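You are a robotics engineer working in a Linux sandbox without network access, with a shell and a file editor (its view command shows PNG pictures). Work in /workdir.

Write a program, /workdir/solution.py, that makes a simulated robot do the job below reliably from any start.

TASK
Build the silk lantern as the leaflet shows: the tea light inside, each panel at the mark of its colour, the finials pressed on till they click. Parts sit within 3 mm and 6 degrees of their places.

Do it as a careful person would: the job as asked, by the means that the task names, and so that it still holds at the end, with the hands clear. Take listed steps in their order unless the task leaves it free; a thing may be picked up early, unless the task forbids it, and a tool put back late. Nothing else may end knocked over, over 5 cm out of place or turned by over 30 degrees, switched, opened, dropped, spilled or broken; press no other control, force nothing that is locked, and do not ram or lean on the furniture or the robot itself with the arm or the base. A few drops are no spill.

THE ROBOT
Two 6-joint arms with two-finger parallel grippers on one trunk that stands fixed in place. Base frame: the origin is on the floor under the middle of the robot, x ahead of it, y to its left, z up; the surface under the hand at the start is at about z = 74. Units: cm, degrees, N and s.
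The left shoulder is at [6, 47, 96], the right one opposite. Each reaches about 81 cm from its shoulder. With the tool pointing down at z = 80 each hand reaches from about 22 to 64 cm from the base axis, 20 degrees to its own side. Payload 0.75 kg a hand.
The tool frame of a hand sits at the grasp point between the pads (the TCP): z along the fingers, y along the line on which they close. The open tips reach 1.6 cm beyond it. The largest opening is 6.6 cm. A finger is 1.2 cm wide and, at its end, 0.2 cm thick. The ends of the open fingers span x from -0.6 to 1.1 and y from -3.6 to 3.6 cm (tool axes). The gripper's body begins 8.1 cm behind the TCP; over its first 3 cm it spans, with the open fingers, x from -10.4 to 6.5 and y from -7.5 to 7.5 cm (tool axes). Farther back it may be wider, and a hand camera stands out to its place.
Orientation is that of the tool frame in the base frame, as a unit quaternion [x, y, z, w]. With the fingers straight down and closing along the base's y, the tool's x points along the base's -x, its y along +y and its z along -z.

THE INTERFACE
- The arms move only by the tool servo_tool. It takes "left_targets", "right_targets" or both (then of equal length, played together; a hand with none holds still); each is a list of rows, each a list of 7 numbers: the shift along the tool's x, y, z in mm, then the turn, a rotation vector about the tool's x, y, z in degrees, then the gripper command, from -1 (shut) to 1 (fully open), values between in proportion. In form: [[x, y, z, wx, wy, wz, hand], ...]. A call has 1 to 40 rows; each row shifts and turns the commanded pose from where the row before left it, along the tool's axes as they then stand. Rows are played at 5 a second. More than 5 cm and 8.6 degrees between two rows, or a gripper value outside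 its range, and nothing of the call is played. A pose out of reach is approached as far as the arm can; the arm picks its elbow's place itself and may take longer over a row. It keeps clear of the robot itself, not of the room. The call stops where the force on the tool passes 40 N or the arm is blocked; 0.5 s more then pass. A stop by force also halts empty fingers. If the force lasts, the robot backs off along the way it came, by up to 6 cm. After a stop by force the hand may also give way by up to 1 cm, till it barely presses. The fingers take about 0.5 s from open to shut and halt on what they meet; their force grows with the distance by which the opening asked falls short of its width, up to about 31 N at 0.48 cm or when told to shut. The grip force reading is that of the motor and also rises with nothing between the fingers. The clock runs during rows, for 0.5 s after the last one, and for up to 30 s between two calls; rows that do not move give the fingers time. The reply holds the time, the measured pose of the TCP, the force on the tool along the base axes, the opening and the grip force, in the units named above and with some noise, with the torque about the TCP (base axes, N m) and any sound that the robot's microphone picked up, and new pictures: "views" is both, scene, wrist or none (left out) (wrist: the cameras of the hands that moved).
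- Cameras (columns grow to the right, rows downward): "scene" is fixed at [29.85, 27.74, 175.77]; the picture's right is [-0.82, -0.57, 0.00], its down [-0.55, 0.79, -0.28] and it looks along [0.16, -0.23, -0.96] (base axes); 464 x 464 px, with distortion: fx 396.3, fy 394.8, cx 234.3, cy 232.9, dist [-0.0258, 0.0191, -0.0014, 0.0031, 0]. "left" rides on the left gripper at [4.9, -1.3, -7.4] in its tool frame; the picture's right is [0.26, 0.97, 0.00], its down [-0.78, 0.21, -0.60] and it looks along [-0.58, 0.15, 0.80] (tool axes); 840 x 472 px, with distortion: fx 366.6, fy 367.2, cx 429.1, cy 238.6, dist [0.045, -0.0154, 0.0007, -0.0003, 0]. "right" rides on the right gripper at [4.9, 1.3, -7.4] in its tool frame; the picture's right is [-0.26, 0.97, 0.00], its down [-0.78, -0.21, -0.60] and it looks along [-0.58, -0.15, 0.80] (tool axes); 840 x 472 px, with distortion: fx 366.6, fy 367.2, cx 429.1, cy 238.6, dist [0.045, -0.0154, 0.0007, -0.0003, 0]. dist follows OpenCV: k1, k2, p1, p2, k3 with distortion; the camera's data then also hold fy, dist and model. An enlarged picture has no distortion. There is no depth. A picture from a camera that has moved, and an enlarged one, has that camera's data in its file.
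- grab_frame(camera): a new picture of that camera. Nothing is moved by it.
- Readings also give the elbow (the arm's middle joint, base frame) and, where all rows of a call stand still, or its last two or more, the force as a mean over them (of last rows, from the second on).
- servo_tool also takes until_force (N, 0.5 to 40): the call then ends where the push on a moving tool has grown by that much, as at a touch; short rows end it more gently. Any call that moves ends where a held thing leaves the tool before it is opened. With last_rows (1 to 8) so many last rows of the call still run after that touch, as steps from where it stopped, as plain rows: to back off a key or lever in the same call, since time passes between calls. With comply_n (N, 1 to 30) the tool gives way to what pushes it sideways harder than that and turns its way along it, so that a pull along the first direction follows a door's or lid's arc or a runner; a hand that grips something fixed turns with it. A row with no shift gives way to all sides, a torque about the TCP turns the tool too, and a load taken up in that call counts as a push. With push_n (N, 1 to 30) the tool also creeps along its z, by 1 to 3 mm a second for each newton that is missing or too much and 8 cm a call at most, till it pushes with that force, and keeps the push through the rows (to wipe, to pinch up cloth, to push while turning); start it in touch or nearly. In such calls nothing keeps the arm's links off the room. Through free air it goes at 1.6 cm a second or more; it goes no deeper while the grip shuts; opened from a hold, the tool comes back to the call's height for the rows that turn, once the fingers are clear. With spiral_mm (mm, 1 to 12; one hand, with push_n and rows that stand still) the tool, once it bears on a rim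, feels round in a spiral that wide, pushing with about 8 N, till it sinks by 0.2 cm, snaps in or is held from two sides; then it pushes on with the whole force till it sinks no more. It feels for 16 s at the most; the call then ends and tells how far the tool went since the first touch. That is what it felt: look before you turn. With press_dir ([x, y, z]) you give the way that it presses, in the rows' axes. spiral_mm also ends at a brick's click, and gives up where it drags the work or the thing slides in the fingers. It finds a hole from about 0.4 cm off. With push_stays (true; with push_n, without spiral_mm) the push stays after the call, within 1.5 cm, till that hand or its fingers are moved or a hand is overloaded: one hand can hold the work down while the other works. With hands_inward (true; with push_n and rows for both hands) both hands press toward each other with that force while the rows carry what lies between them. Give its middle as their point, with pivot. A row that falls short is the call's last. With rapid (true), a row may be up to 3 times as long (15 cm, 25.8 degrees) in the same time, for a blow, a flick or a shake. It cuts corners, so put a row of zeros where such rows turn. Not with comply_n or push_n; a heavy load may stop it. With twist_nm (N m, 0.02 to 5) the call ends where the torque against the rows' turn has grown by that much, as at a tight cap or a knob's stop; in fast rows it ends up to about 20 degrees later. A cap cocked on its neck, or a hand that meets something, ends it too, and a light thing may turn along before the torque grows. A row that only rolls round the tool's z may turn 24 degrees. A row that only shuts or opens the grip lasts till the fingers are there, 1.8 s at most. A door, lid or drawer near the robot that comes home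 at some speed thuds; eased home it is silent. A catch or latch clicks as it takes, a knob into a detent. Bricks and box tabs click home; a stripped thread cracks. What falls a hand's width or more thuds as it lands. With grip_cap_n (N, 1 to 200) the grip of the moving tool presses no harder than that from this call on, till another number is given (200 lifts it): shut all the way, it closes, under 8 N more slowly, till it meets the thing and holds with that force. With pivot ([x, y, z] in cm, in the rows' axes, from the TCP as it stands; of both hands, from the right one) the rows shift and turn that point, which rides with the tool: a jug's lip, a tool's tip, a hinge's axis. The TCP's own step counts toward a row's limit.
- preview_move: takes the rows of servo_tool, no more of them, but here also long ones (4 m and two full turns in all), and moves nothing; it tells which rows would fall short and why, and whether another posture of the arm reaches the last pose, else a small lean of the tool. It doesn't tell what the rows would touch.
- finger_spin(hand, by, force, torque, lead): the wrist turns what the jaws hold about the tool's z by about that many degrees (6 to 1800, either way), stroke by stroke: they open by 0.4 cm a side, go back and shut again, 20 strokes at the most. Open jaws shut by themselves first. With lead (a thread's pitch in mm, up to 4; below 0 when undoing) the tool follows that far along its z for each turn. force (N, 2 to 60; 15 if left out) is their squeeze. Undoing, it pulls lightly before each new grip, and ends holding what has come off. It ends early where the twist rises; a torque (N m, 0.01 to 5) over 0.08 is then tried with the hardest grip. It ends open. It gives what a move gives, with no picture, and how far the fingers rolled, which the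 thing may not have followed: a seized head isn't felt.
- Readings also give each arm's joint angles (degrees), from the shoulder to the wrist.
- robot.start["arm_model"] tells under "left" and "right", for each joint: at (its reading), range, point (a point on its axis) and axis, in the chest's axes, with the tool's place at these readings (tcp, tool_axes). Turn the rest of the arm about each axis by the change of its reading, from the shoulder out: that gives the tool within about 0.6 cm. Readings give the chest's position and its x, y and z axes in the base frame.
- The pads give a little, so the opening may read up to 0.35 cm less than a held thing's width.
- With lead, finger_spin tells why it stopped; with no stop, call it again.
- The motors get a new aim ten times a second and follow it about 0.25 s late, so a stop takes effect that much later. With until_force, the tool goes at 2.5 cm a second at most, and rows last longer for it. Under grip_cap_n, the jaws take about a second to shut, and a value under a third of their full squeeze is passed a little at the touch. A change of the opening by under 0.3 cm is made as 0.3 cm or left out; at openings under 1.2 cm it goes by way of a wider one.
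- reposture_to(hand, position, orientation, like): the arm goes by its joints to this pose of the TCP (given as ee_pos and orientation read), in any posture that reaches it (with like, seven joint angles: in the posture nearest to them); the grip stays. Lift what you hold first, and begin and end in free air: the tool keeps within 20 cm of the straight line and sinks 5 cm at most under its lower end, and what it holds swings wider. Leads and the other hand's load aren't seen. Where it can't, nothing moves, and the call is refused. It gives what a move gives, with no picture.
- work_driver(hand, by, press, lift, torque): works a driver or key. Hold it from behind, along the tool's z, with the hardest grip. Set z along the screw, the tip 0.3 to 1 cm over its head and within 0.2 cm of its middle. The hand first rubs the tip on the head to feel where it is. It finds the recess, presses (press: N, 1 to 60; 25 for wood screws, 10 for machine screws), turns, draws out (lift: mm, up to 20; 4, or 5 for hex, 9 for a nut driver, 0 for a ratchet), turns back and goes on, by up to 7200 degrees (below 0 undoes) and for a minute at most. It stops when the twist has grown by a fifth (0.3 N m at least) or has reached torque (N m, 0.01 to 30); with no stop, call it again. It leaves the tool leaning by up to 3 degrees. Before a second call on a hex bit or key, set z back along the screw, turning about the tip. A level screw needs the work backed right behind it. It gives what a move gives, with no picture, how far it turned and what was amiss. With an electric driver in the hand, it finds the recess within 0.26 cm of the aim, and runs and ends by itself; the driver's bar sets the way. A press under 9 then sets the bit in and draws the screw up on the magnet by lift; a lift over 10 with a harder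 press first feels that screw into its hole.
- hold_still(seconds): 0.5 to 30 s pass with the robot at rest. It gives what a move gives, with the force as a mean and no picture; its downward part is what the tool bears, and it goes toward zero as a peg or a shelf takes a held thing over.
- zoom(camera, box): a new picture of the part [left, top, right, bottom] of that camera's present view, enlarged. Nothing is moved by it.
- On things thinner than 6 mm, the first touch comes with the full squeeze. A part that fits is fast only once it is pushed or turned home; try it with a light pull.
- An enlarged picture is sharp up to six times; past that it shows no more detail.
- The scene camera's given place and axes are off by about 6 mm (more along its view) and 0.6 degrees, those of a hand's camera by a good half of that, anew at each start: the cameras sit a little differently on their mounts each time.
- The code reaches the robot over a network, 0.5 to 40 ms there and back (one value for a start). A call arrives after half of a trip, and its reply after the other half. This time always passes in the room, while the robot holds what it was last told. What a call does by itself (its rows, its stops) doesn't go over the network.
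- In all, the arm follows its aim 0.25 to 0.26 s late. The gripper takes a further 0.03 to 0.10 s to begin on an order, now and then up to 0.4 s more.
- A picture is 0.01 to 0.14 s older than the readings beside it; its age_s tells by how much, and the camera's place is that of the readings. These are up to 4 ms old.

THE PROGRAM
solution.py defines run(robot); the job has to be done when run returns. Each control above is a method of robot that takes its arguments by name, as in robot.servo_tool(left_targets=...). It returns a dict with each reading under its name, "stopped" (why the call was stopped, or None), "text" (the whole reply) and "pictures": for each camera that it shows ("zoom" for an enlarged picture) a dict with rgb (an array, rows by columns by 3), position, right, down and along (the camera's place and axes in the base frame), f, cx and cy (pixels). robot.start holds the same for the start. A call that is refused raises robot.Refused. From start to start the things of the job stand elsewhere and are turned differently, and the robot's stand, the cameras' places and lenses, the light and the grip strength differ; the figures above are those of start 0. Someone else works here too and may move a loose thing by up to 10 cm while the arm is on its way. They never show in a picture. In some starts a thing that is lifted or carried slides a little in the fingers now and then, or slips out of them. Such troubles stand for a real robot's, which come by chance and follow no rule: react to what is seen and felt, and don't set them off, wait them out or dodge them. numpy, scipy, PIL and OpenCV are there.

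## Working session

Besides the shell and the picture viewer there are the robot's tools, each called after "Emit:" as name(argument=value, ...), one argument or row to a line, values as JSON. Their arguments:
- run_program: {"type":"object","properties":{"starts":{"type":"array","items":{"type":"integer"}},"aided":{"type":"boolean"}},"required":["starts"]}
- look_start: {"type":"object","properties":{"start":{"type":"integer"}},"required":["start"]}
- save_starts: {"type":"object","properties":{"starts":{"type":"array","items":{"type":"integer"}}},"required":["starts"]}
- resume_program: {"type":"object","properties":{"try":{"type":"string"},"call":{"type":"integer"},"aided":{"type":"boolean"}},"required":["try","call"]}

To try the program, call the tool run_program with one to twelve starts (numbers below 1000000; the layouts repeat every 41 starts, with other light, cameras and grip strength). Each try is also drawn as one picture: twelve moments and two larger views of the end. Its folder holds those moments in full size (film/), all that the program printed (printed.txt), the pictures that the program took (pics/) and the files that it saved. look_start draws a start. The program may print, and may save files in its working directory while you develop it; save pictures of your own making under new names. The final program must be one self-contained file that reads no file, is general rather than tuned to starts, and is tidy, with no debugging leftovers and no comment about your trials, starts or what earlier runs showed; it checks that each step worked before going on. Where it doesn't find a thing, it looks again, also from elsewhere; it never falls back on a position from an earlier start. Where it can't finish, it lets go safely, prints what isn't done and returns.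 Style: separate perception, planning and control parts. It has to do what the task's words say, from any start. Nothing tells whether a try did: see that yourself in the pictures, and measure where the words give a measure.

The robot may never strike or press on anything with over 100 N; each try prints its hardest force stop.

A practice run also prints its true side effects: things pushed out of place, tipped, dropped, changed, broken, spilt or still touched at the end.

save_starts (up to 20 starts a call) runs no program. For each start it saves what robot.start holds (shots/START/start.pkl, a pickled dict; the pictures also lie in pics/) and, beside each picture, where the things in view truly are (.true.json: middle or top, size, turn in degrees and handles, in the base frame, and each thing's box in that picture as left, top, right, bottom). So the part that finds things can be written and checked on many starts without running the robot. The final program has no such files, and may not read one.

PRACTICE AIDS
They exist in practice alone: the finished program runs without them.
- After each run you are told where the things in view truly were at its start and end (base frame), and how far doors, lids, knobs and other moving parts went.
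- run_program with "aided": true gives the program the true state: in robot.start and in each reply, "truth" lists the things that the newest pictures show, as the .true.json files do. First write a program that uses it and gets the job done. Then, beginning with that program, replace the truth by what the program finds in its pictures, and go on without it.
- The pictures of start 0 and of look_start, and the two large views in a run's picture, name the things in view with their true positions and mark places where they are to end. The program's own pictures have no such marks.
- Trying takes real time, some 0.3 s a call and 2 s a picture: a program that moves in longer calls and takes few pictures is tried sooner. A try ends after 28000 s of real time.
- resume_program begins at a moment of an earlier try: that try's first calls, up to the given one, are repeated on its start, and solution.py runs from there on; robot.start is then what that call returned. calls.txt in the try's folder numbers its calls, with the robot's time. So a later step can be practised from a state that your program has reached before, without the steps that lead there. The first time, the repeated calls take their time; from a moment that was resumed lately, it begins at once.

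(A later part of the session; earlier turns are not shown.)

```bash
cd /workdir && cat src/g_control.py src/a_geometry.py
```

```text
# =============================================================================
# Control
# =============================================================================

class Arm:
    """Moves one arm. Each joint is commanded ahead of its goal by what its friction holds back."""

    # How far the command leads each joint while that moves down and while it moves up.
    LEADS = np.array([[-.18, -2.3, -.6, -.07, -.27, -.1], [.18, 0, .3, .07, .2, .1]]) * DEG
    WAIST_SLACK = .06 * DEG

    def __init__(self, robot, scene, limb):
        self.robot, self.scene, self.limb = robot, scene, limb
        self.leads, self.senses = self.LEADS.copy(), np.zeros(6, int)
        self.opening, self.command = Gripper.OPEN, limb.joints
        self.adrift = False

    def call(self, control, **arguments):
        try:
            reply = control(**arguments)
        except self.robot.Refused as refusal:
            raise Trouble(f"a move was refused: {refusal}") from None
        self.scene.read(reply)
        return reply

    def synchronise(self):
        """Makes the robot's commanded pose a known one. Close to the robot's body that has to wait."""
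        kinematics, self.command, self.adrift = self.limb.kinematics, self.limb.joints, True
        pose = kinematics.tool(self.command)
        with suppress(Trouble):
            self.call(self.robot.reposture_to, hand=self.limb.name, position=pose[:3, 3].tolist(),
                      orientation=Rotation.from_matrix(pose[:3, :3]).as_quat().tolist(),
                      like=kinematics.to_readings(self.command).tolist())
            self.adrift = False

    def lead(self, joints):
        lead = self.leads[self.senses, range(6)]
        reach = norm(self.limb.kinematics.wrist(self.limb.kinematics.tool(joints))[:2])
        lead[1] -= (reach - 50) * (.045, .015)[self.senses[1]] * DEG
        return lead

    def play(self, commands, **options):
        """Sends joint commands as rows. The reply to the last call is returned."""
        kinematics, steps = self.limb.kinematics, []
        for before, after in zip([self.command, *commands], commands):
            size = np.abs(step_between(kinematics.tool(before), kinematics.tool(after)))
            count = 1 + int(max(norm(size[:3]) / 4.7, norm(size[3:]) / (8.2 * DEG)))
            steps += list(np.linspace(before, after, count + 1)[1:])
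        for first in range(0, len(steps), 40):
            batch = steps[first:first + 40]
            poses = [kinematics.tool(joints) for joints in (self.command, *batch)]
            moves = [inverse(before) @ after for before, after in zip(poses, poses[1:])]
            rows = [np.r_[10 * move[:3, 3], rotvec(move[:3, :3]) / DEG, 2 * self.opening / Gripper.OPEN - 1]
                    for move in moves]
            targets = {self.limb.name + "_targets": np.round(rows, 7).tolist()}
            reply = self.call(self.robot.servo_tool, **targets, **options)
            self.command = batch[-1]
            if (reply["stopped"] or any("out of reach" in name for name in reply)
                    or np.abs(self.command - self.limb.joints).max() > 15 * DEG):
                self.synchronise()
                return {**reply, "stopped": reply["stopped"] or "fell short"}
        return reply

    def follow(self, path, carry_on=False, **options):
        """Takes the joints along a path, one posture a row. False if the move was stopped.

        To carry on is to keep the present lead in every joint that does not turn back.
        """
        before = turning_points = self.limb.joints
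        commands, bias = [], carry_on * (self.command - before - self.lead(before))
        for joints in path:
            ahead = (joints - turning_points) * (2 * self.senses - 1)
            reverse = ahead < -.05 * DEG
            self.senses = np.where(reverse, 1 - self.senses, self.senses)
            turning_points = np.where(reverse | (ahead > 0), joints, turning_points)
            bias = np.where(reverse, 0, bias)
            commands.append(joints + self.lead(joints) + bias)
        if self.play(commands, **options)["stopped"]:
            return False
        error = self.command - self.limb.joints - self.lead(self.limb.joints)
        if np.abs(error - bias).max() > 1.2 * DEG:  # dev
            self.note("LAG", error / DEG, bias / DEG, self.limb.force)
        if np.abs(error - bias).max() > 3.5 * DEG:
            self.synchronise()
            return False
        moved = (self.limb.joints - before) * (2 * self.senses - 1) > .15 * DEG
        error = .6 * np.clip(error, -.6 * DEG, .6 * DEG) * moved
        self.leads[self.senses, range(6)] += error
        self.leads[1 - self.senses, range(6)] += error / 2
        return True

    @staticmethod
    def eased(seconds):
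        """The parts of a move that are done after each row, with a soft start and end."""
        count = max(1, int(np.ceil(5 * seconds)))
        times = np.arange(1, count + 1) / count
        return (times + 3 * times * times * (3 - 2 * times)) / 4

    def travel(self, postures, speed=13.):
        """Goes through joint postures, pausing at each of them."""
        path, here = [], self.limb.joints
        for posture in postures:
            step = step_between(self.limb.tool_at(here), self.limb.tool_at(posture))
            seconds = .4 + max(norm(step[:3]) / speed, np.abs(posture - here).max() / (30 * DEG))
            path += [here + part * (posture - here) for part in self.eased(seconds)] + [posture]
            here = posture
        if not self.follow(path):
            raise Trouble("the arm met something on its way")
        if self.adrift:
            self.synchronise()

    def glide(self, goal, speed=4., **options):
        """Moves the tool in a straight line. False if the move was stopped."""
        start = self.limb.tool.pose()
        step = step_between(start, goal)
        parts = self.eased(.2 + (norm(step[:3]) + 10 * norm(step[3:])) / speed)
        path = self.limb.joints_for(np.array([nudged(start, part * step) for part in parts]))
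        if np.isnan(path).any():
            raise Trouble("out of reach")
        return self.follow(path, **options)

    def shift(self, shift, rows=1, **options):
        """Shifts the command without turning it."""
        kinematics = self.limb.kinematics
        start = kinematics.tool(self.command)
        path = kinematics.solve(np.array([shifted(start, shift * (k + 1) / rows) for k in range(rows)]))
        if np.isnan(path).any():
            raise Trouble("out of reach")
        return not self.play(path, **options)["stopped"]

    def hover(self, node, goal, *heights):
        """Takes what rides with the tool through some heights over a pose."""
        tool = goal @ inverse(node.pose()) @ self.limb.tool.pose()
        for k, height in enumerate(heights):
            if not self.glide(self.limb.above(tool, height), carry_on=k > 0):
                raise Trouble("the hand met something")

    def home_in(self, node, goal, tolerance):
        """Lowers what rides with the tool to just over a pose, by small shifts that close the gap.

        The elbow's friction turns a shift outward into a drop inward, so the way leads inward only.
        """
        limb, restarts = self.limb, 0
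        for count in range(80):
            outward, sideways, reach = limb.bearings()
            error = step_between(node.pose(), goal)
            out, side, height = error[:3] @ outward, error[:3] @ sideways, -error[2]
            allowed = tolerance * (1 + restarts / 4 + max(count - 25, 0) / 40)
            aligned = np.hypot(out, side) < allowed
            self.note("home", np.r_[out * 10, side * 10, height * 10, error[3:] / DEG].round(1))
            if aligned and -.1 < height < .22:
                return height
            give = .7 * max((limb.kinematics.wrist(limb.tool.pose())[2]) / reach, 0)
            if height < .08 or out > .8 * allowed + give * (height - .15) or norm(error[3:]) > (1 + restarts / 3) * DEG:
                restarts += 1
                self.hover(node, goal, 2.5, 1.3)
                continue
            descent = np.clip(height - (.12 if aligned else .35) + 2 * min(out, 0), 0, .25)
            slack = max(self.WAIST_SLACK - np.sign(side) * (self.command - limb.joints)[0], 0) * reach
            self.shift(outward * np.clip(.7 * out, -.12, give * descent) - EZ * descent
                       + sideways * (.8 * side + np.sign(side) * slack * (abs(side) > allowed / 2)))
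        raise Trouble("the hand does not settle")

    def reach(self, goal):
        """Lowers the tool from just over a pose onto it, or till it touches; it need not hit the pose exactly."""
        least = np.inf
        for _ in range(6):
            error, least = step_between(self.limb.tool.pose(), goal)[:3], min(least, self.limb.force[2])
            self.note("reach", (error * 10).round(1), self.limb.force)
            if error[2] > -.08 or self.limb.force[2] > max(least + 6, 9):
                return
            outward = self.limb.bearings()[0]
            error -= outward * (max(error @ outward, 0) + .3 * min(error @ outward, 0))
            if not self.shift(error * (.8, .8, .8 if error[2] > -.3 else .55), 2):
                raise Trouble("the hand met something")

    def stroke(self, depth, speed=1., **options):
        """Moves the command straight down, and tells how far the tool has followed."""
        start = self.limb.tool.pose()
        self.shift(-EZ * depth, 1 + int(abs(depth) / speed * 5), **options)
        return (start - self.limb.tool.pose())[2, 3]

    def feel_around(self):
        """Feels in a small spiral for where the held part goes down, under a light push."""
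        down = -self.limb.kinematics.tool(self.command)[2, :3]
        if not self.play([self.command] * 3, push_n=8, spiral_mm=5, press_dir=down.tolist())["stopped"]:
            self.synchronise()

    def press(self, force, steps):
        """Pushes down till a click is heard, and eases off again.

        Only a straight push snaps a part home, and the joints' friction adds a push to the side.
        So the hand rocks inward and outward as far as the part gives.
        """
        start, sense, rocked = self.limb.tool.pose(), -1, 0
        outward, sideways, _ = self.limb.bearings()
        for _ in range(steps):
            drift = (self.limb.tool.pose() - start)[:3, 3]
            self.note("press", np.r_[drift @ outward, drift @ sideways, drift[2], rocked] * 10, np.r_[self.limb.force @ outward, self.limb.force @ sideways, self.limb.force[2]], self.scene.clicked)
            if self.scene.clicked or norm(drift) > .8:
                break
            if sense * (drift @ outward + .04) > .08 or sense * rocked > 1.5 or -sense * self.limb.force @ outward > 17:
                sense = -sense
            rocked += .2 * sense
            down = np.clip((force - self.limb.force[2]) / 10, -.2, .3)
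            if not self.shift(.2 * sense * outward - .6 * (drift @ sideways) * sideways - down * EZ, 2):
                break
        self.ease_off()

    def ease_off(self):
        self.glide(self.limb.tool.pose())

    def note(self, *words):
        pass

    def grip(self, opening, **options):
        self.opening = opening
        self.play([self.command] * 2, **options)

    def picture(self):
        return self.play([self.command], views="wrist")["pictures"][self.limb.name]
"""Builds the silk lantern: tea light, four posts, four panels, top frame, four finials.

The parts of the program:
  geometry    poses and the kinematics of the arms
  shapes      models of the parts and of the hand
  perception  fits the models to the hand cameras' pictures; a Kalman filter holds
              the poses of all things together with the errors of the arms' readings
  planning    grasps, resting places and paths that are in reach and clear
  control     moves the arms and makes up for the friction of their joints
  task        the steps of the leaflet, each one checked before the next

Lengths are in cm and angles in radians. A pose is a 4 x 4 matrix.
"""
import itertools
from collections import namedtuple
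from contextlib import contextmanager, suppress

import cv2
import numpy as np
from scipy.ndimage import gaussian_filter1d
from scipy.spatial.transform import Rotation

# =============================================================================
# Geometry
# =============================================================================

DEG = np.pi / 180
EX, EY, EZ = np.eye(3)
norm = np.linalg.norm


def turn(rotvec):
    return cv2.Rodrigues(np.asarray(rotvec, float))[0]


def rotvec(rotation):
    return Rotation.from_matrix(rotation).as_rotvec()


def pose_of(position=(0, 0, 0), rotation=None):
    pose = np.eye(4)
    pose[:3, 3] = position
    if rotation is not None:
        pose[:3, :3] = rotation
    return pose


def spin(axis, angle):
    return pose_of(rotation=turn(axis * angle))


def flat_pose(x, y, z, yaw):
    return pose_of((x, y, z), turn(EZ * yaw))


def inverse(pose):
    rotation = pose[:3, :3].T
    return pose_of(-rotation @ pose[:3, 3], rotation)


def carry(pose, points):
    return np.asarray(points) @ pose[:3, :3].T + pose[:3, 3]


def shifted(pose, shift):
    return pose_of(pose[:3, 3] + shift, pose[:3, :3])


def nudged(pose, step):
    """The pose shifted by step[:3] and turned by step[3:] about its own origin."""
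    return pose_of(pose[:3, 3] + step[:3], turn(step[3:]) @ pose[:3, :3])


def step_between(start, end):
    return np.r_[end[:3, 3] - start[:3, 3], rotvec(end[:3, :3] @ start[:3, :3].T)]


def lever(offset):
    """Maps a step at one point of a body to the step at the point `offset` further on."""
    x, y, z = offset
    matrix = np.eye(6)
    matrix[:3, 3:] = [[0, z, -y], [-z, 0, x], [y, -x, 0]]
    return matrix


def both_axes(rotation):
    return np.kron(np.eye(2), rotation)


def yaw_of(pose):
    return np.arctan2(pose[1, 0], pose[0, 0])


def wrapped(angle, period=2 * np.pi):
    return (angle + period / 2) % period - period / 2


def between(start, end, part):
    return nudged(start, part * step_between(start, end))


class Kinematics:
    """One arm: waist, shoulder, elbow, forearm roll, wrist pitch and wrist roll."""

    AXES = np.array([EZ, EY, EY, EZ, EY, EZ])
    LINKS = np.array([[0, 0, 0], [6, 0, 30], [0, 0, 30], [0, 0, 0], [0, 0, 20], [0, 0, 0.]])
    LOW = np.array([-170, -95, 26, -170, 14, -165]) * DEG
    HIGH = np.array([170, 68.5, 150, 170, 120, 165]) * DEG
    SPAN = 60.1

    def __init__(self, name):
        self.side = 1 if name == "left" else -1
        self.shoulder = np.array([6, 47 * self.side, 96.])
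        self.signs = np.array([-self.side, 1, 1, -self.side, 1, -self.side])

    def from_readings(self, degrees):
        return np.delete(degrees, 2) * self.signs * DEG

    def to_readings(self, joints):
        return np.insert(joints * self.signs / DEG, 2, 0)

    def chain(self, joints):
        """The tool's pose and its Jacobian."""
        rotation, point, axes, points = np.eye(3), self.shoulder, [], []
        for angle, axis, link in zip(joints, self.AXES, self.LINKS):
            axes.append(rotation @ axis)
            points.append(point)
            rotation = rotation @ turn(axis * angle)
            point = point + rotation @ link
        jacobian = np.c_[np.cross(axes, point - np.array(points)), axes].T
        return pose_of(point, rotation), jacobian

    def tool(self, joints):
        return self.chain(joints)[0]

    def wrist(self, poses):
        """Where the wrist is, seen from the shoulder."""
        return poses[..., :3, 3] - self.LINKS[4, 2] * poses[..., :3, 2] - self.shoulder

    def solve(self, poses):
        """The joint angles for one or many tool poses; NaN where one is too far away."""
        upper, fore = norm(self.LINKS[1]), norm(self.LINKS[2])
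        kink = np.arctan2(self.LINKS[1, 0], self.LINKS[1, 2])
        x, y, z = np.moveaxis(self.wrist(poses), -1, 0)
        cosine = (x * x + y * y + z * z - upper ** 2 - fore ** 2) / (2 * upper * fore)
        waist, bend = np.arctan2(y, x), np.arccos(np.where(np.abs(cosine) <= 1, cosine, np.nan))
        lean = np.arctan2(np.hypot(x, y), z) - np.arctan2(fore * np.sin(bend), upper + fore * cosine)
        cw, sw, cp, sp = np.cos(waist), np.sin(waist), np.cos(lean + bend), np.sin(lean + bend)
        forearm = np.stack([cw * cp, sw * cp, -sp, -sw, cw, 0 * sw, cw * sp, sw * sp, cp], axis=-1)
        m = forearm.reshape(*waist.shape, 3, 3) @ poses[..., :3, :3]
        return np.stack([waist, lean - kink, bend + kink, np.arctan2(m[..., 1, 2], m[..., 0, 2]),
                         np.arccos(np.clip(m[..., 2, 2], -1, 1)),
                         np.arctan2(m[..., 2, 1], -m[..., 2, 0])], axis=-1)

    def margin(self, joints):
        """How far the joints are inside their working range; negative outside it."""
        return np.nan_to_num(np.minimum(joints - self.LOW, self.HIGH - joints).min(axis=-1), nan=-1.)
```

```bash
cd /workdir && sed -n 256,282p src/f_planning.py; cat src/b_shapes.py | sed -n 1,289p
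```

```text
            self.blocked[thing.kind] = np.where(
                [[self.hand_fits(lantern, tool, HANDLING[thing.kind].opening, self.headroom(thing)) for tool in tools]
                 for tools in raised(shifted(seat, 60 * EX), TABLE) @ holds], 0, np.inf)
        return self.blocked[thing.kind]

    def awkwardness(self, bases, jobs):
        """For poses of the base, what it would cost to do some jobs: a part, its seat and a weight each."""
        total, limbs = np.zeros(len(bases)), self.scene.limbs.values()
        for thing, seat, weight in jobs:
            handling, symmetries = HANDLING[thing.kind], thing.shape.symmetries
            grasps, handicaps = map(np.array, zip(*handling.grasps))
            holds = symmetries[::2 if thing.shape.round else 1, None] @ grasps
            picks = np.array([self.effort(limb, thing.pose() @ holds, handling.lift).min(axis=0) for limb in limbs])
            if thing.kind != "panel":
                picks = np.minimum(picks, picks.min(axis=1, keepdims=True) + self.RELAY)
            if thing.kind not in ("panel", "frame"):
                picks = np.minimum(picks, picks.min() + 1.5 * self.RELAY)
            goals, extras = bases @ seat, self.blocked_holds(thing, holds) + handicaps
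            tools = goals[:, None, None] @ holds
            puts = np.array([np.min(self.effort(limb, tools, self.headroom(thing)) + extras, axis=1) for limb in limbs])
            shoulder = min((limb.kinematics.shoulder for limb in limbs), key=lambda point: norm(point - thing.centre()))
            total += weight * np.minimum((picks[:, None] + puts).min(axis=(0, 2)),
                                         norm((goals[:, :3, 3] - shoulder)[:, :2], axis=1).clip(50) - 35)
        for site in self.bad_sites:
            total += 20 * np.exp(-(norm((bases - site)[:, :2, 3], axis=1) / 3) ** 2)
        return total



# =============================================================================
# Shapes
# =============================================================================

TABLE = 74.0
PLATE_TOP, RECESS, SEAT, ROD_TOP, ROD_SPOT = 1.8, 1.2, 1.4, 12.65, 5.0
POST_HEIGHT, PANEL_HEIGHT, PANEL_HALF = 9.5, 9.0, 4.25
FRAME_THICK, BOARD_THICK, RAIL_HEIGHT, FINIAL_HEIGHT = 0.8, 0.8, 1.2, 2.1
# The board in which the panels stand: its box, and how far its last panel is from its middle.
RACK, RACK_END = np.array([(0, 0, BOARD_THICK / 2), (14, 7.5, BOARD_THICK / 2)]), 10.9
COLOURS = ("yellow", "red", "black", "blue")

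# Directions in log RGB in which a material stands out from what is around it.
BRIGHT = np.ones(3) / 3
STANDS_OUT = {"gold": np.array([.5, .3, -.8]), "yellow": np.array([.3, .5, -.8]),
              "red": np.array([.8, -.6, -.2]), "blue": np.array([-.7, -.1, .8]),
              "black": -BRIGHT}
ANY = np.zeros(3)


def square(half, x=0., y=0., half_y=None):
    return np.array([[1, -1], [1, 1], [-1, 1], [-1, -1]]) * [half, half_y or half] + [x, y]


class Shape:
    """A thing's edges, coloured spots and solid boxes, in its own frame.

    Each edge sample knows the two faces that meet there, which tell from where it is seen,
    and may know on which side of it the colour is stronger in the direction of its key.
    """

    SPACING = 0.2
    FIELDS = ("point", "tangent", "face1", "face2", "side", "key", "crease", "length", "line")

    def __init__(self, turns=1, flips=False, height=0.):
        self.rows, self.boxes, self.spots = [], [], []
        self.round, self.height = turns > 4, height
        upends = [np.eye(4), pose_of(EZ * height, turn(EX * np.pi))][:1 + flips]
        self.symmetries = np.array([upend @ spin(EZ, 2 * np.pi * k / turns)
                                    for upend in upends for k in range(turns)])

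    def edge(self, start, end, face1, face2, key=ANY, side=None, crease=True, line=None):
        start, end = np.array(start, float), np.array(end, float)
        length = norm(end - start)
        count = int(np.ceil(length / self.SPACING))
        side = -(face1 + face2) if side is None else side
        line = len(self.rows) if line is None else line
        for part in (np.arange(count) + .5) / count:
            self.rows.append((start + part * (end - start), (end - start) / length, face1, face2,
                              side, key, crease, length / count, line))

    def prism(self, outline, bottom, top, frame=np.eye(4), key=ANY, crease=True, foot=True):
        """Edges of an upright prism; its outline runs anticlockwise, a hole's clockwise."""
        corners, up = carry(frame, np.c_[outline, np.zeros(len(outline))]), frame[:3, 2]
        walls = np.cross(np.roll(corners, -1, axis=0) - corners, up)
        walls /= norm(walls, axis=1, keepdims=True)
        for i, (a, b) in enumerate(zip(corners, np.roll(corners, -1, axis=0))):
            self.edge(a + top * up, b + top * up, up, walls[i], key, crease=crease)
            if foot:
                self.edge(a + bottom * up, b + bottom * up, -up, walls[i], key, crease=crease)
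            if np.cross(walls[i - 1], walls[i]) @ up > 0:
                self.edge(a + bottom * up, a + top * up, walls[i - 1], walls[i], key,
                          crease=crease)

    def decal(self, corners, face, key):
        """A flat outline, anticlockwise about its face, with the key stronger inside."""
        for a, b in zip(corners, np.roll(corners, -1, axis=0)):
            self.edge(a, b, face, face, key, side=np.cross(face, b - a))

    def ring(self, centre, radius, face, key=ANY):
        angles = np.linspace(0, 2 * np.pi, 12 + int(20 * radius), endpoint=False)
        across = turn(EX * np.pi) if face[2] < 0 else np.eye(3)
        corners = centre + radius * 1.005 * np.c_[np.cos(angles), np.sin(angles), 0 * angles] @ across
        first = len(self.rows)
        for i, (a, b) in enumerate(zip(corners, np.roll(corners, -1, axis=0))):
            self.edge(a, b, face, face, key, np.cross(face, b - a), line=first + 4 * i // len(angles))

    def lathe(self, profile, x=0., y=0., key=ANY, creases=(), sides=48):
        """A turned body; the profile lists (radius, height) from the bottom up."""
        profile, first = np.array(profile, float), len(self.rows)
        slopes = np.diff(profile, axis=0)
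        slopes /= norm(slopes, axis=1, keepdims=True)

        def at(i, angle):
            return [x + profile[i, 0] * np.cos(angle), y + profile[i, 0] * np.sin(angle), profile[i, 1]]

        def face(i, angle):
            return np.array([slopes[i, 1] * np.cos(angle), slopes[i, 1] * np.sin(angle), -slopes[i, 0]])

        half = np.pi / sides
        for angle in np.arange(sides) * 2 * half:
            for i in range(len(slopes)):
                if slopes[i, 1] > 0:
                    self.edge(at(i, angle), at(i + 1, angle), face(i, angle - half),
                              face(i, angle + half), key, crease=False)
                if i:
                    self.edge(at(i, angle), at(i, angle + 2 * half), face(i - 1, angle + half),
                              face(i, angle + half), key, crease=i in creases,
                              line=first + 4 * i + int(angle / np.pi * 2))

    def box(self, centre, half, frame=np.eye(4)):
        self.boxes.append((carry(frame, centre), np.abs(frame[:3, :3] @ half)))

    def paint(self, material, points, face=ANY):
        self.spots += [(point, face, material) for point in np.array(points, float)]

    def finish(self):
        for name, column in zip(self.FIELDS, zip(*self.rows)):
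            setattr(self, name, np.array(column))
        if self.spots:
            self.spot, self.facing, self.material = map(np.array, zip(*self.spots))
        self.boxes = np.array(self.boxes).reshape(-1, 2, 3)
        low, high = self.point.min(axis=0), self.point.max(axis=0)
        self.middle, self.radius = (low + high) / 2, norm(high - low) / 2
        return self


QUARTERS = [spin(EZ, k * np.pi / 2) for k in range(4)]

# The order of the leaflet, and where the parts belong in the frame of the base.
STEPS = ("base", "light", "post", "panel", "frame", "finial")
SEATS = {"light": [pose_of(EZ * RECESS)],
         "post": [quarter @ pose_of((ROD_SPOT, ROD_SPOT, SEAT)) for quarter in QUARTERS],
         "panel": [quarter @ flat_pose(ROD_SPOT, 0, PLATE_TOP, np.pi / 2) for quarter in QUARTERS],
         "frame": [pose_of(EZ * (SEAT + POST_HEIGHT))],
         "finial": [quarter @ pose_of((ROD_SPOT, ROD_SPOT, SEAT + POST_HEIGHT + FRAME_THICK))
                    for quarter in QUARTERS]}


def at_height(outline, z):
    return np.c_[outline, np.full(len(outline), z)]


def base_shape():
    shape = Shape(4)
    shape.prism(square(7.4), 0, PLATE_TOP)
    shape.box((0, 0, PLATE_TOP / 2), (7.4, 7.4, PLATE_TOP / 2))
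    for quarter in QUARTERS:
        mark = PLATE_TOP + .03
        shape.decal(carry(quarter, at_height(square(.85, 6.45, 0, 2.15), mark)), EZ, BRIGHT)
        shape.decal(carry(quarter, at_height(square(.7, 6.45, 0, 2.0), mark)), EZ, -BRIGHT)
        shape.decal(carry(quarter, at_height(square(1.18, ROD_SPOT, ROD_SPOT), PLATE_TOP)), EZ, ANY)
        x, y, _ = carry(quarter, (ROD_SPOT, ROD_SPOT, 0))
        shape.lathe([(.3, PLATE_TOP), (.3, ROD_TOP - .1), (.2, ROD_TOP), (0, ROD_TOP)], x, y,
                    creases=(2,), sides=20)
        shape.box((x, y, ROD_TOP / 2), (.26, .26, ROD_TOP / 2))
        shape.paint("brown", carry(quarter, at_height(
            [(3, 0), (2.5, 2.5), (6.7, 3), (6.7, -3), (6.8, 6.8), (0.8, 0.8)], PLATE_TOP)))
        shape.paint("not brown", carry(quarter, [(6.45, 0, mark), (6.45, 1.2, mark), (6.45, -1.2, mark)]))
    return shape.finish()


def post_shape():
    shape, half, groove, core = Shape(4, True, POST_HEIGHT), 1.1, .21, .7
    side = at_height([(half, -half), (half, -groove), (core, -groove), (core, groove), (half, groove)], 0)
    outline = np.vstack([carry(quarter, side) for quarter in QUARTERS])[:, :2]
    shape.prism(outline, 0, POST_HEIGHT)
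    shape.box((0, 0, POST_HEIGHT / 2), (core, core, POST_HEIGHT / 2))
    for z, face in ((POST_HEIGHT, EZ), (0, -EZ)):
        shape.ring(EZ * z, .37, face, -BRIGHT)
        shape.paint("shade", [(0, 0, z)] * 2, face)
        shape.paint("wood", at_height(square(.7), z), face)
    for quarter in QUARTERS:
        wing, face = (half - groove) / 2, quarter[:3, 0]
        shape.box((half - wing, half - wing, POST_HEIGHT / 2), (wing, wing, POST_HEIGHT / 2), quarter)
        for z in (2, 5, 8):
            shape.paint("wood", carry(quarter, [(half, .65, z), (half, -.65, z)]), face)
            shape.paint("shade", carry(quarter, [(half - .1, 0, z)]), face)
    return shape.finish()


def panel_shape(colour):
    shape, middle, border = Shape(2, False, PANEL_HEIGHT), PANEL_HEIGHT / 2, .8
    upright = spin(EX, np.pi / 2)
    shape.prism(square(PANEL_HALF, 0, middle, middle), -.15, .15, upright, STANDS_OUT[colour], False)
    for frame in (upright, spin(EZ, np.pi) @ upright):
        window = at_height(square(PANEL_HALF - border, 0, middle, middle - border), .15)
        shape.decal(carry(frame, window), frame[:3, 2], -STANDS_OUT[colour])
    shape.box((0, 0, middle), (PANEL_HALF, .15, middle))
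    rim, top = PANEL_HALF - border / 2, PANEL_HEIGHT - border / 2
    shape.paint(colour, [(x, 0, top) for x in np.linspace(-rim, rim, 7)])
    shape.paint(colour, [(x, 0, z) for x in (-rim, rim) for z in (3, 5, 7)])
    shape.paint("not " + colour, [(x, y, PANEL_HEIGHT + .5) for x in (-2, 2) for y in (-1, 1)])
    return shape.finish()


def frame_shape():
    shape = Shape(4, False, FRAME_THICK)
    shape.prism(square(6.6), 0, FRAME_THICK)
    shape.prism(square(3.6)[::-1], 0, FRAME_THICK)
    for quarter in QUARTERS:
        shape.ring(carry(quarter, (ROD_SPOT, ROD_SPOT, FRAME_THICK)), .38, EZ)
        shape.box((5.1, 0, FRAME_THICK / 2), (1.5, 6.6, FRAME_THICK / 2), quarter)
        shape.paint("brown", carry(quarter, at_height(
            [(4.2, 0), (6, 0), (4.2, 3), (6, 3), (4.2, -3), (6, -3), (6, 6)], FRAME_THICK)))
        shape.paint("not brown", carry(quarter, at_height([(2.2, 0), (2, 2)], FRAME_THICK)))
    return shape.finish()


def rails_shape():
    """The two rails on which the top frame comes, in the axes of that frame."""
    shape = Shape()
    for y in (-2.5, 2.5):
        shape.prism(square(7, 0, y, .5), -RAIL_HEIGHT, 0, foot=False)
        shape.box((0, y, -RAIL_HEIGHT / 2), (7, .5, RAIL_HEIGHT / 2))
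    return shape.finish()


def finial_shape():
    shape = Shape(24, False, FINIAL_HEIGHT)
    shape.lathe([(0, 0), (.89, 0), (.89, 1.4), (.75, 1.8), (.4, FINIAL_HEIGHT), (0, FINIAL_HEIGHT)],
                key=STANDS_OUT["gold"], creases=(1, 4))
    shape.ring(EZ * 0, .35, -EZ, -BRIGHT)
    shape.box((0, 0, 1.0), (.7, .7, 1.0))
    shape.paint("gold", [(0, 0, .5), (0, 0, 1), (0, 0, 1.6), *at_height(square(.4), 1)])
    return shape.finish()


def light_shape():
    shape = Shape(24, False, 1.9)
    shape.lathe([(0, 0), (1.9, 0), (1.9, 1.9), (0, 1.9)], creases=(1, 2))
    shape.box((0, 0, .95), (1.4, 1.4, .95))
    shape.box((0, 0, 2.8), (.3, .3, 1.0))
    shape.paint("flame", [(0, 0, 2.7), (0, 0, 3.1)])
    shape.paint("white", [*at_height(square(.9), 1.9), *at_height(square(1.1), .8)])
    return shape.finish()


RAILS = rails_shape()


class Gripper:
    """The hand in its tool frame."""

    TIP, PAD_MIDDLE, OPEN = 1.65, .3, 6.6
    # A finger from its tip to its knuckle: z, the least and the greatest x, its thickness.
    FINGER = np.array([(TIP, -.2, .8, .2), (-4.1, -2.25, 2.0, 2.6)])
    KNUCKLE = np.array([(-4.1, -2.25, 2.0, 2.6), (-4.7, -2.5, 2.8, 2.6), (-5.3, -2.7, 3.05, 2.6),
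                        (-6.2, -3.0, 2.8, 2.6)])
    # The edges of a finger that its camera sees, and the side on which the finger lies.
    EDGES = (((.789, .195, TIP), (1.646, 1.93, -2.5), -EX), ((-.15, 0, TIP), (.75, 0, TIP), -EZ),
             ((-.19, -.015, TIP), (-1.663, .389, -2.5), EY))
    # Centres and half sizes of the rail, the camera, the bracket opposite it and the wrist.
    BODY = np.array([((0, 0, -8.9), (2.0, 7.5, 1.4)), ((4.9, 0, -8.4), (1.7, 2.8, 1.6)),
                     ((-6.5, 0, -11.8), (3.9, 3.2, 2.3)), ((0, 0, -15), (4, 4, 5))])
    # The corners that come lowest when the hand leans back.
    BACK = np.array([(x, y, z, 1) for x, z in ((-10.4, -9.5), (-10.4, -11.8), (-10.4, -14.1), (6.6, -6.8), (6.6, -10))
                     for y in (-3.2, 3.2)])

    @staticmethod
    def corners(sections, gap, side):
        return np.array([(x, side * (gap / 2 + y), z) for z, low, high, thick in sections
                         for x in (low, high) for y in (0, thick)])

    @classmethod
    def shape(cls, gap):
        shape = Shape()
        for mirror in ((1, 1, 1), (1, -1, 1)):
            for start, end, into in cls.EDGES:
                shape.edge((start + EY * gap / 2) * mirror, (end + EY * gap / 2) * mirror,
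                           EX - EZ, EX - EZ, -BRIGHT, side=into * mirror)
        return shape.finish()

    @classmethod
    def boxes(cls, gap):
        return np.concatenate([cls.BODY, [((.3, side * (gap / 2 + half), z), (2 * half, half, 2.3))
                                          for side in (1, -1) for z, half in ((-.7, .8), (-5.3, 1.4))]])

    @classmethod
    def balls(cls, gap):
        """Balls (x, y, z, radius) that line the hand, with the room to be left around it."""
        sections = np.vstack([cls.FINGER, cls.KNUCKLE[1:]])[::-1]
        balls = []
        for z in np.arange(cls.TIP, -7, -.55):
            low, high, thick = (np.interp(z, sections[:, 0], sections[:, k]) for k in (1, 2, 3))
            room = min(.03 + .1 * (cls.TIP - z), .45)
            balls += [(x, side * (gap / 2 + y), z, room) for side in (1, -1) for y in (0, thick)
                      for x in np.linspace(low, high, 2 + int((high - low) / .8))]
        return np.vstack([balls] + [box_balls(centre, half - .5, 1.3, .9) for centre, half in cls.BODY])


def box_balls(centre, half, spacing, radius):
    """Balls on the surface of a box."""
    axes = [np.linspace(-1, 1, 2 + int(2 * size / spacing)) for size in half]
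    grid = np.stack(np.meshgrid(*axes), axis=-1).reshape(-1, 3)
    points = centre + half * grid[np.abs(grid).max(axis=1) == 1]
    return np.c_[points, np.full(len(points), radius)]
```

```bash
cd /workdir && cat src/d_scene.py; cat dev/ps.sh dev/mk.sh; ls dev tmp | head -100
```

```text
def doubt(shift, angle, offset=(0, 0, 0)):
    """The covariance of a pose that lies at `offset` from a point known to so many cm and degrees."""
    root = lever(offset) * np.r_[np.broadcast_to(shift, 3), np.broadcast_to(angle, 3) * DEG]
    return root @ root.T


class Node:
    """A pose that the filter estimates, relative to its parent or else to the robot's base."""

    def __init__(self, scene):
        self.scene, self.parent, self.local = scene, None, np.eye(4)
        self.block = slice(6 * len(scene.nodes), 6 * len(scene.nodes) + 6)
        scene.nodes.append(self)
        scene.covariance = np.pad(scene.covariance, (0, 6))

    def pose(self):
        return self.parent.pose() @ self.local if self.parent else self.local

    def jacobian(self):
        """The step of the pose for a step of the filter's state."""
        if self.parent:
            rotation = self.parent.pose()[:3, :3]
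            jacobian = lever(rotation @ self.local[:3, 3]) @ self.parent.jacobian()
        else:
            rotation, jacobian = np.eye(3), np.zeros((6, len(self.scene.covariance)))
        jacobian[:, self.block] = both_axes(rotation)
        return jacobian

    def correct(self, step):
        self.local = nudged(self.local, step)

    def fade(self, keep):
        self.scene.covariance[self.block] *= keep
        self.scene.covariance[:, self.block] *= keep

    def loosen(self, spread):
        self.scene.covariance[self.block, self.block] += spread

    def reset(self, parent, local, spread):
        self.parent, self.local = parent, local
        self.fade(0)
        self.loosen(spread)


class Thing(Node):
    """A part of the lantern. Its slack is how far it may shift without being lost from sight.

    It is settled once it has clicked home or further parts have been built onto it.
    """

    def __init__(self, scene, name, kind, shape):
        super().__init__(scene)
        self.name, self.kind, self.shape = name, kind, shape
        self.known = self.studied = self.settled = self.clicked = False
        self.slack = self.last_seen = self.seat = self.origin = None
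        self.insertions = self.presses = 0

    def put(self, parent, local, spread, slack):
        """Enters a pose. A round thing's turn about its own axis is left alone."""
        keep = np.eye(6)
        keep[3:, 3:] -= self.shape.round * np.outer(local[:3, 2], local[:3, 2])
        self.reset(parent, local, keep @ spread @ keep)
        self.known, self.slack = True, keep @ slack @ keep

    def forget(self):
        self.known, self.studied, self.last_seen = False, False, self.centre()

    def centre(self):
        return carry(self.pose(), self.shape.middle)


class Limb(Node):
    """An arm's readings and their errors: an offset in each joint, a little flex, the camera's mount."""

    OFFSETS = np.array([1., .7, .7, 2.2, 1.5, 3.]) * DEG
    FLEX = doubt(.08, .2)

    def __init__(self, scene, name, start):
        super().__init__(scene)
        self.name, self.kinematics = name, Kinematics(name)
        self.offsets, self.joints = np.zeros(6), None
        self.loosen(np.diag(self.OFFSETS ** 2))
        self.tool, self.camera, self.fingers = Node(scene), Node(scene), Node(scene)
        self.tool.reset(self, np.eye(4), self.FLEX)
        self.fingers.reset(self.tool, np.eye(4), doubt(.03, .1))
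        picture = start["pictures"][name]
        axes = Rotation.from_matrix(np.array([picture[axis] for axis in ("right", "down", "along")]).T)
        mount = inverse(self.read_pose(start)) @ pose_of(picture["position"], axes.as_matrix())
        self.camera.reset(self.tool, mount, doubt(.35, .3))
        self.read(start)

    def read_pose(self, reply):
        return pose_of(reply[self.name + "_ee_pos"],
                       Rotation.from_quat(reply[self.name + "_orientation"]).as_matrix())

    def read(self, reply):
        """Takes the joint angles from a reply; they and the pose are both rounded, so both are used."""
        rough = self.kinematics.from_readings(reply[self.name + "_joint angles"])
        pose, jacobian = self.kinematics.chain(rough)
        weights = np.diag(doubt(.005, .04)) ** -.5
        self.assume(rough + np.linalg.lstsq(
            np.vstack([jacobian * weights[:, None], np.eye(6) / (.03 * DEG)]),
            np.r_[step_between(pose, self.read_pose(reply)) * weights, np.zeros(6)], rcond=None)[0])
        self.gap = reply[self.name + "_finger_gap"]
        self.force = np.array(reply.get(self.name + "_mean force", reply[self.name + "_wrist_force"]))

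    def assume(self, joints):
        """The farther the joints go, the less is known of the flex."""
        if self.joints is not None:
            keep = np.exp(-np.abs(joints - self.joints) @ [1, 1, 1, .5, .5, .3] / (60 * DEG))
            self.tool.local = between(np.eye(4), self.tool.local, keep)
            self.tool.fade(keep)
            self.tool.loosen(self.FLEX * (1 - keep ** 2))
        self.joints = joints

    def pose(self):
        return self.kinematics.tool(self.joints + self.offsets)

    def jacobian(self):
        jacobian = np.zeros((6, len(self.scene.covariance)))
        jacobian[:, self.block] = self.kinematics.chain(self.joints + self.offsets)[1]
        return jacobian

    def correct(self, step):
        self.offsets = self.offsets + step

    def joints_for(self, poses):
        """The joint readings at which the tool truly has these poses."""
        return self.kinematics.solve(poses @ inverse(self.tool.local)) - self.offsets

    def bearings(self, tool=None):
        """The level directions away from the shoulder and around it at a tool pose, and the distance."""
        away = ((self.tool.pose() if tool is None else tool)[:3, 3] - self.kinematics.shoulder) * (1, 1, 0)
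        return away / norm(away), np.cross(EZ, away) / norm(away), norm(away)

    def above(self, tool, height):
        """A pose over another and a little outward, from which shoulder and elbow both go down to it."""
        return shifted(tool, EZ * height + self.bearings(tool)[0] * (.08 + .08 * min(height, 2.5)))

    def tool_at(self, joints):
        return self.kinematics.tool(joints + self.offsets) @ self.tool.local

    def camera_at(self, joints):
        return self.tool_at(joints) @ self.camera.local


class Scene:
    """A Kalman filter over the errors of both arms and the poses of all things."""

    def __init__(self, start):
        self.nodes, self.covariance, self.clicked = [], np.zeros((0, 0)), False
        self.limbs = {name: Limb(self, name, start) for name in ("left", "right")}
        post, finial = post_shape(), finial_shape()
        self.base = Thing(self, "base", "base", base_shape())
        self.light = Thing(self, "tea light", "light", light_shape())
        self.posts = [Thing(self, "post", "post", post) for _ in range(4)]
        self.panels = {colour: Thing(self, colour + " panel", "panel", panel_shape(colour))
                       for colour in COLOURS}
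        self.frame = Thing(self, "top frame", "frame", frame_shape())
        self.finials = [Thing(self, "finial", "finial", finial) for _ in range(4)]
        self.things = [node for node in self.nodes if isinstance(node, Thing)]
        self.rails = []

    def read(self, reply):
        for limb in self.limbs.values():
            limb.read(reply)
        self.clicked |= any(sound in str(reply.get("heard")) for sound in ("snap", "click"))

    @contextmanager
    def supposing(self):
        """Whatever is learnt within this block is forgotten after it."""
        covariance, states = self.covariance.copy(), [dict(vars(node)) for node in self.nodes]
        yield
        self.covariance = covariance
        for node, state in zip(self.nodes, states):
            vars(node).update(state)

    def known(self):
        return [thing for thing in self.things if thing.known and (thing.parent is not self.base or self.base.known)]

    def held(self, limb):
        return [thing for thing in self.known() if thing.parent is limb.tool]

    def holder(self, thing):
        return next((limb for limb in self.limbs.values() if thing.known and thing.parent is limb.tool), None)

    def offset(self, thing, seat):
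        """How far a part on the base is beside a seat, above it and turned against it."""
        steps = np.array([step_between(seat, thing.local @ turned) for turned in thing.shape.symmetries])
        step = steps[norm(steps[:, 3:], axis=1).argmin()]
        return norm(step[:2]), step[2], norm(step[3:5] if thing.shape.round else step[3:])

    def sits(self, thing, seat):
        """A part that is home is guided from the sides and cannot sink, so its height tells the most."""
        allowed = (2, 2, np.pi) if thing.settled else (.55, .33, 5.5 * DEG)
        return thing.known and thing.parent is self.base and np.all(np.less(self.offset(thing, seat), allowed))

    def is_seated(self, thing):
        return any(self.sits(thing, seat) for seat in SEATS.get(thing.kind, ()))

    def free_seats(self, kind):
        return [seat for seat in SEATS[kind]
                if not any(self.sits(thing, seat) for thing in self.things if thing.kind == kind)]

    def relative(self, camera, node):
        """A node's pose in a camera's frame, and its Jacobian."""
        eye, pose = camera.pose(), node.pose()
        jacobian = node.jacobian() - lever(pose[:3, 3] - eye[:3, 3]) @ camera.jacobian()
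        return inverse(eye) @ pose, both_axes(eye[:3, :3].T) @ jacobian

    def expect(self, camera, node):
        pose, jacobian = self.relative(camera, node)
        return pose, jacobian @ self.covariance @ jacobian.T

    def leeway(self, camera, node, movers):
        """The doubt that is added to a node's pose if some things may have shifted."""
        jacobian = self.relative(camera, node)[1]
        return sum(jacobian[:, each.block] @ each.slack @ jacobian[:, each.block].T for each in movers)

    def surprise(self, camera, node, fit):
        """Chi-square of a fit against what was expected."""
        pose, spread = self.expect(camera, node)
        away = step_between(pose, fit.pose)
        return away @ np.linalg.solve(np.eye(6) + fit.information @ spread, fit.information) @ away

    def absorb(self, camera, node, fit):
        total = np.zeros(len(self.covariance))
        for _ in range(3):
            pose, jacobian = self.relative(camera, node)
            across = self.covariance @ jacobian.T
            gain = across @ np.linalg.inv(np.eye(6) + fit.information @ jacobian @ across)
            step = gain @ (fit.information @ (step_between(pose, fit.pose) + jacobian @ total) + fit.pull)
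            for each in self.nodes:
                each.correct((step - total)[each.block])
            total = step
        self.covariance -= gain @ fit.information @ across.T
        self.covariance = (self.covariance + self.covariance.T) / 2

    def solids(self, but=()):
        """The boxes and poses of all known things and of both hands. A settled part is taken to be on its seat."""
        solids = [(thing.shape.boxes, self.base.pose() @ thing.seat if thing.settled else thing.pose())
                  for thing in self.known() if thing not in but]
        solids += [(RAILS.boxes, pose) for pose in self.rails]
        return solids + [(Gripper.boxes(limb.gap), limb.tool.pose())
                         for limb in self.limbs.values() if limb not in but]
#!/bin/bash
# ps.sh args... : splits the arguments over two processes
cd /workdir; export OMP_NUM_THREADS=1 OPENBLAS_NUM_THREADS=1
printf '%s\n' "$@" | xargs -P 2 -n 1 python dev/plansim.py 2>&1
#!/bin/bash
# builds a development solution.py
cd /workdir
cat src/*.py dev/rec.py > solution.py
cat >> solution.py <<EOT

def run(robot):
    r=REC[0]=Recorder(robot);hooks()
    S=int(os.getcwd().split('start')[-1])
    if 1000<=S<3000 or 4000<=S<5000:
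        to_do=Builder.to_do;Builder.to_do=lambda s:[t for t in to_do(s) if t[0].kind in (("finial",) if S<2000 else ("post","panel") if S<3000 else ("post","frame","finial"))]
    try:
        b=Builder(r);b.build();b.finish()
    except Exception:traceback.print_exc(file=open('notes.txt','a'));print('EXC')
    finally:r.save()
EOT
python -c "import solution"
dev:
dv.py
ed.py
final.py
kin.py
met.py
mk.sh
plansim.py
plot.py
ps.sh
rec.py
replay.py
rstat.py
sh.py
xlib.py

tmp:
R.txt
a.png
a_012_start0.png
a_012_start24.png
a_012_start37.png
a_012_start6.png
an1.py
an10.py
an11.py
an12.py
an13.py
an2.py
an3.py
an4.py
an5.py
an6.py
an7.py
an8.py
an9.py
b.png
cal.pkl
col.pkl
e1.py
e2.py
e3.py
e4.py
e40.py
e41.py
e42.py
e43.py
e5.py
e6.py
exp1.py
exp2.py
exp3.py
exp4.py
exp5.py
exp6.py
exp7.py
exp8.py
final.py
final_042.py
fing.py
fingers.pkl
fit6.pkl
hand.py
j.py
k1.py
k2.py
k3.py
k4.py
k5.py
k6.py
m1.py
m2.py
m3.py
m4.py
m5.py
m6.py
m7.py
mont.py
o1.txt
o2.txt
ortho.py
p1.py
q1.py
q2.py
q3.py
q4.py
q5.py
q6.py
q7.py
r0a.pkl
r0b.pkl
r1a.pkl
r1b.pkl
r2a.pkl
r2b.pkl
rails.py
rails2.py
rs.py
rs2.py
sheet.py
```

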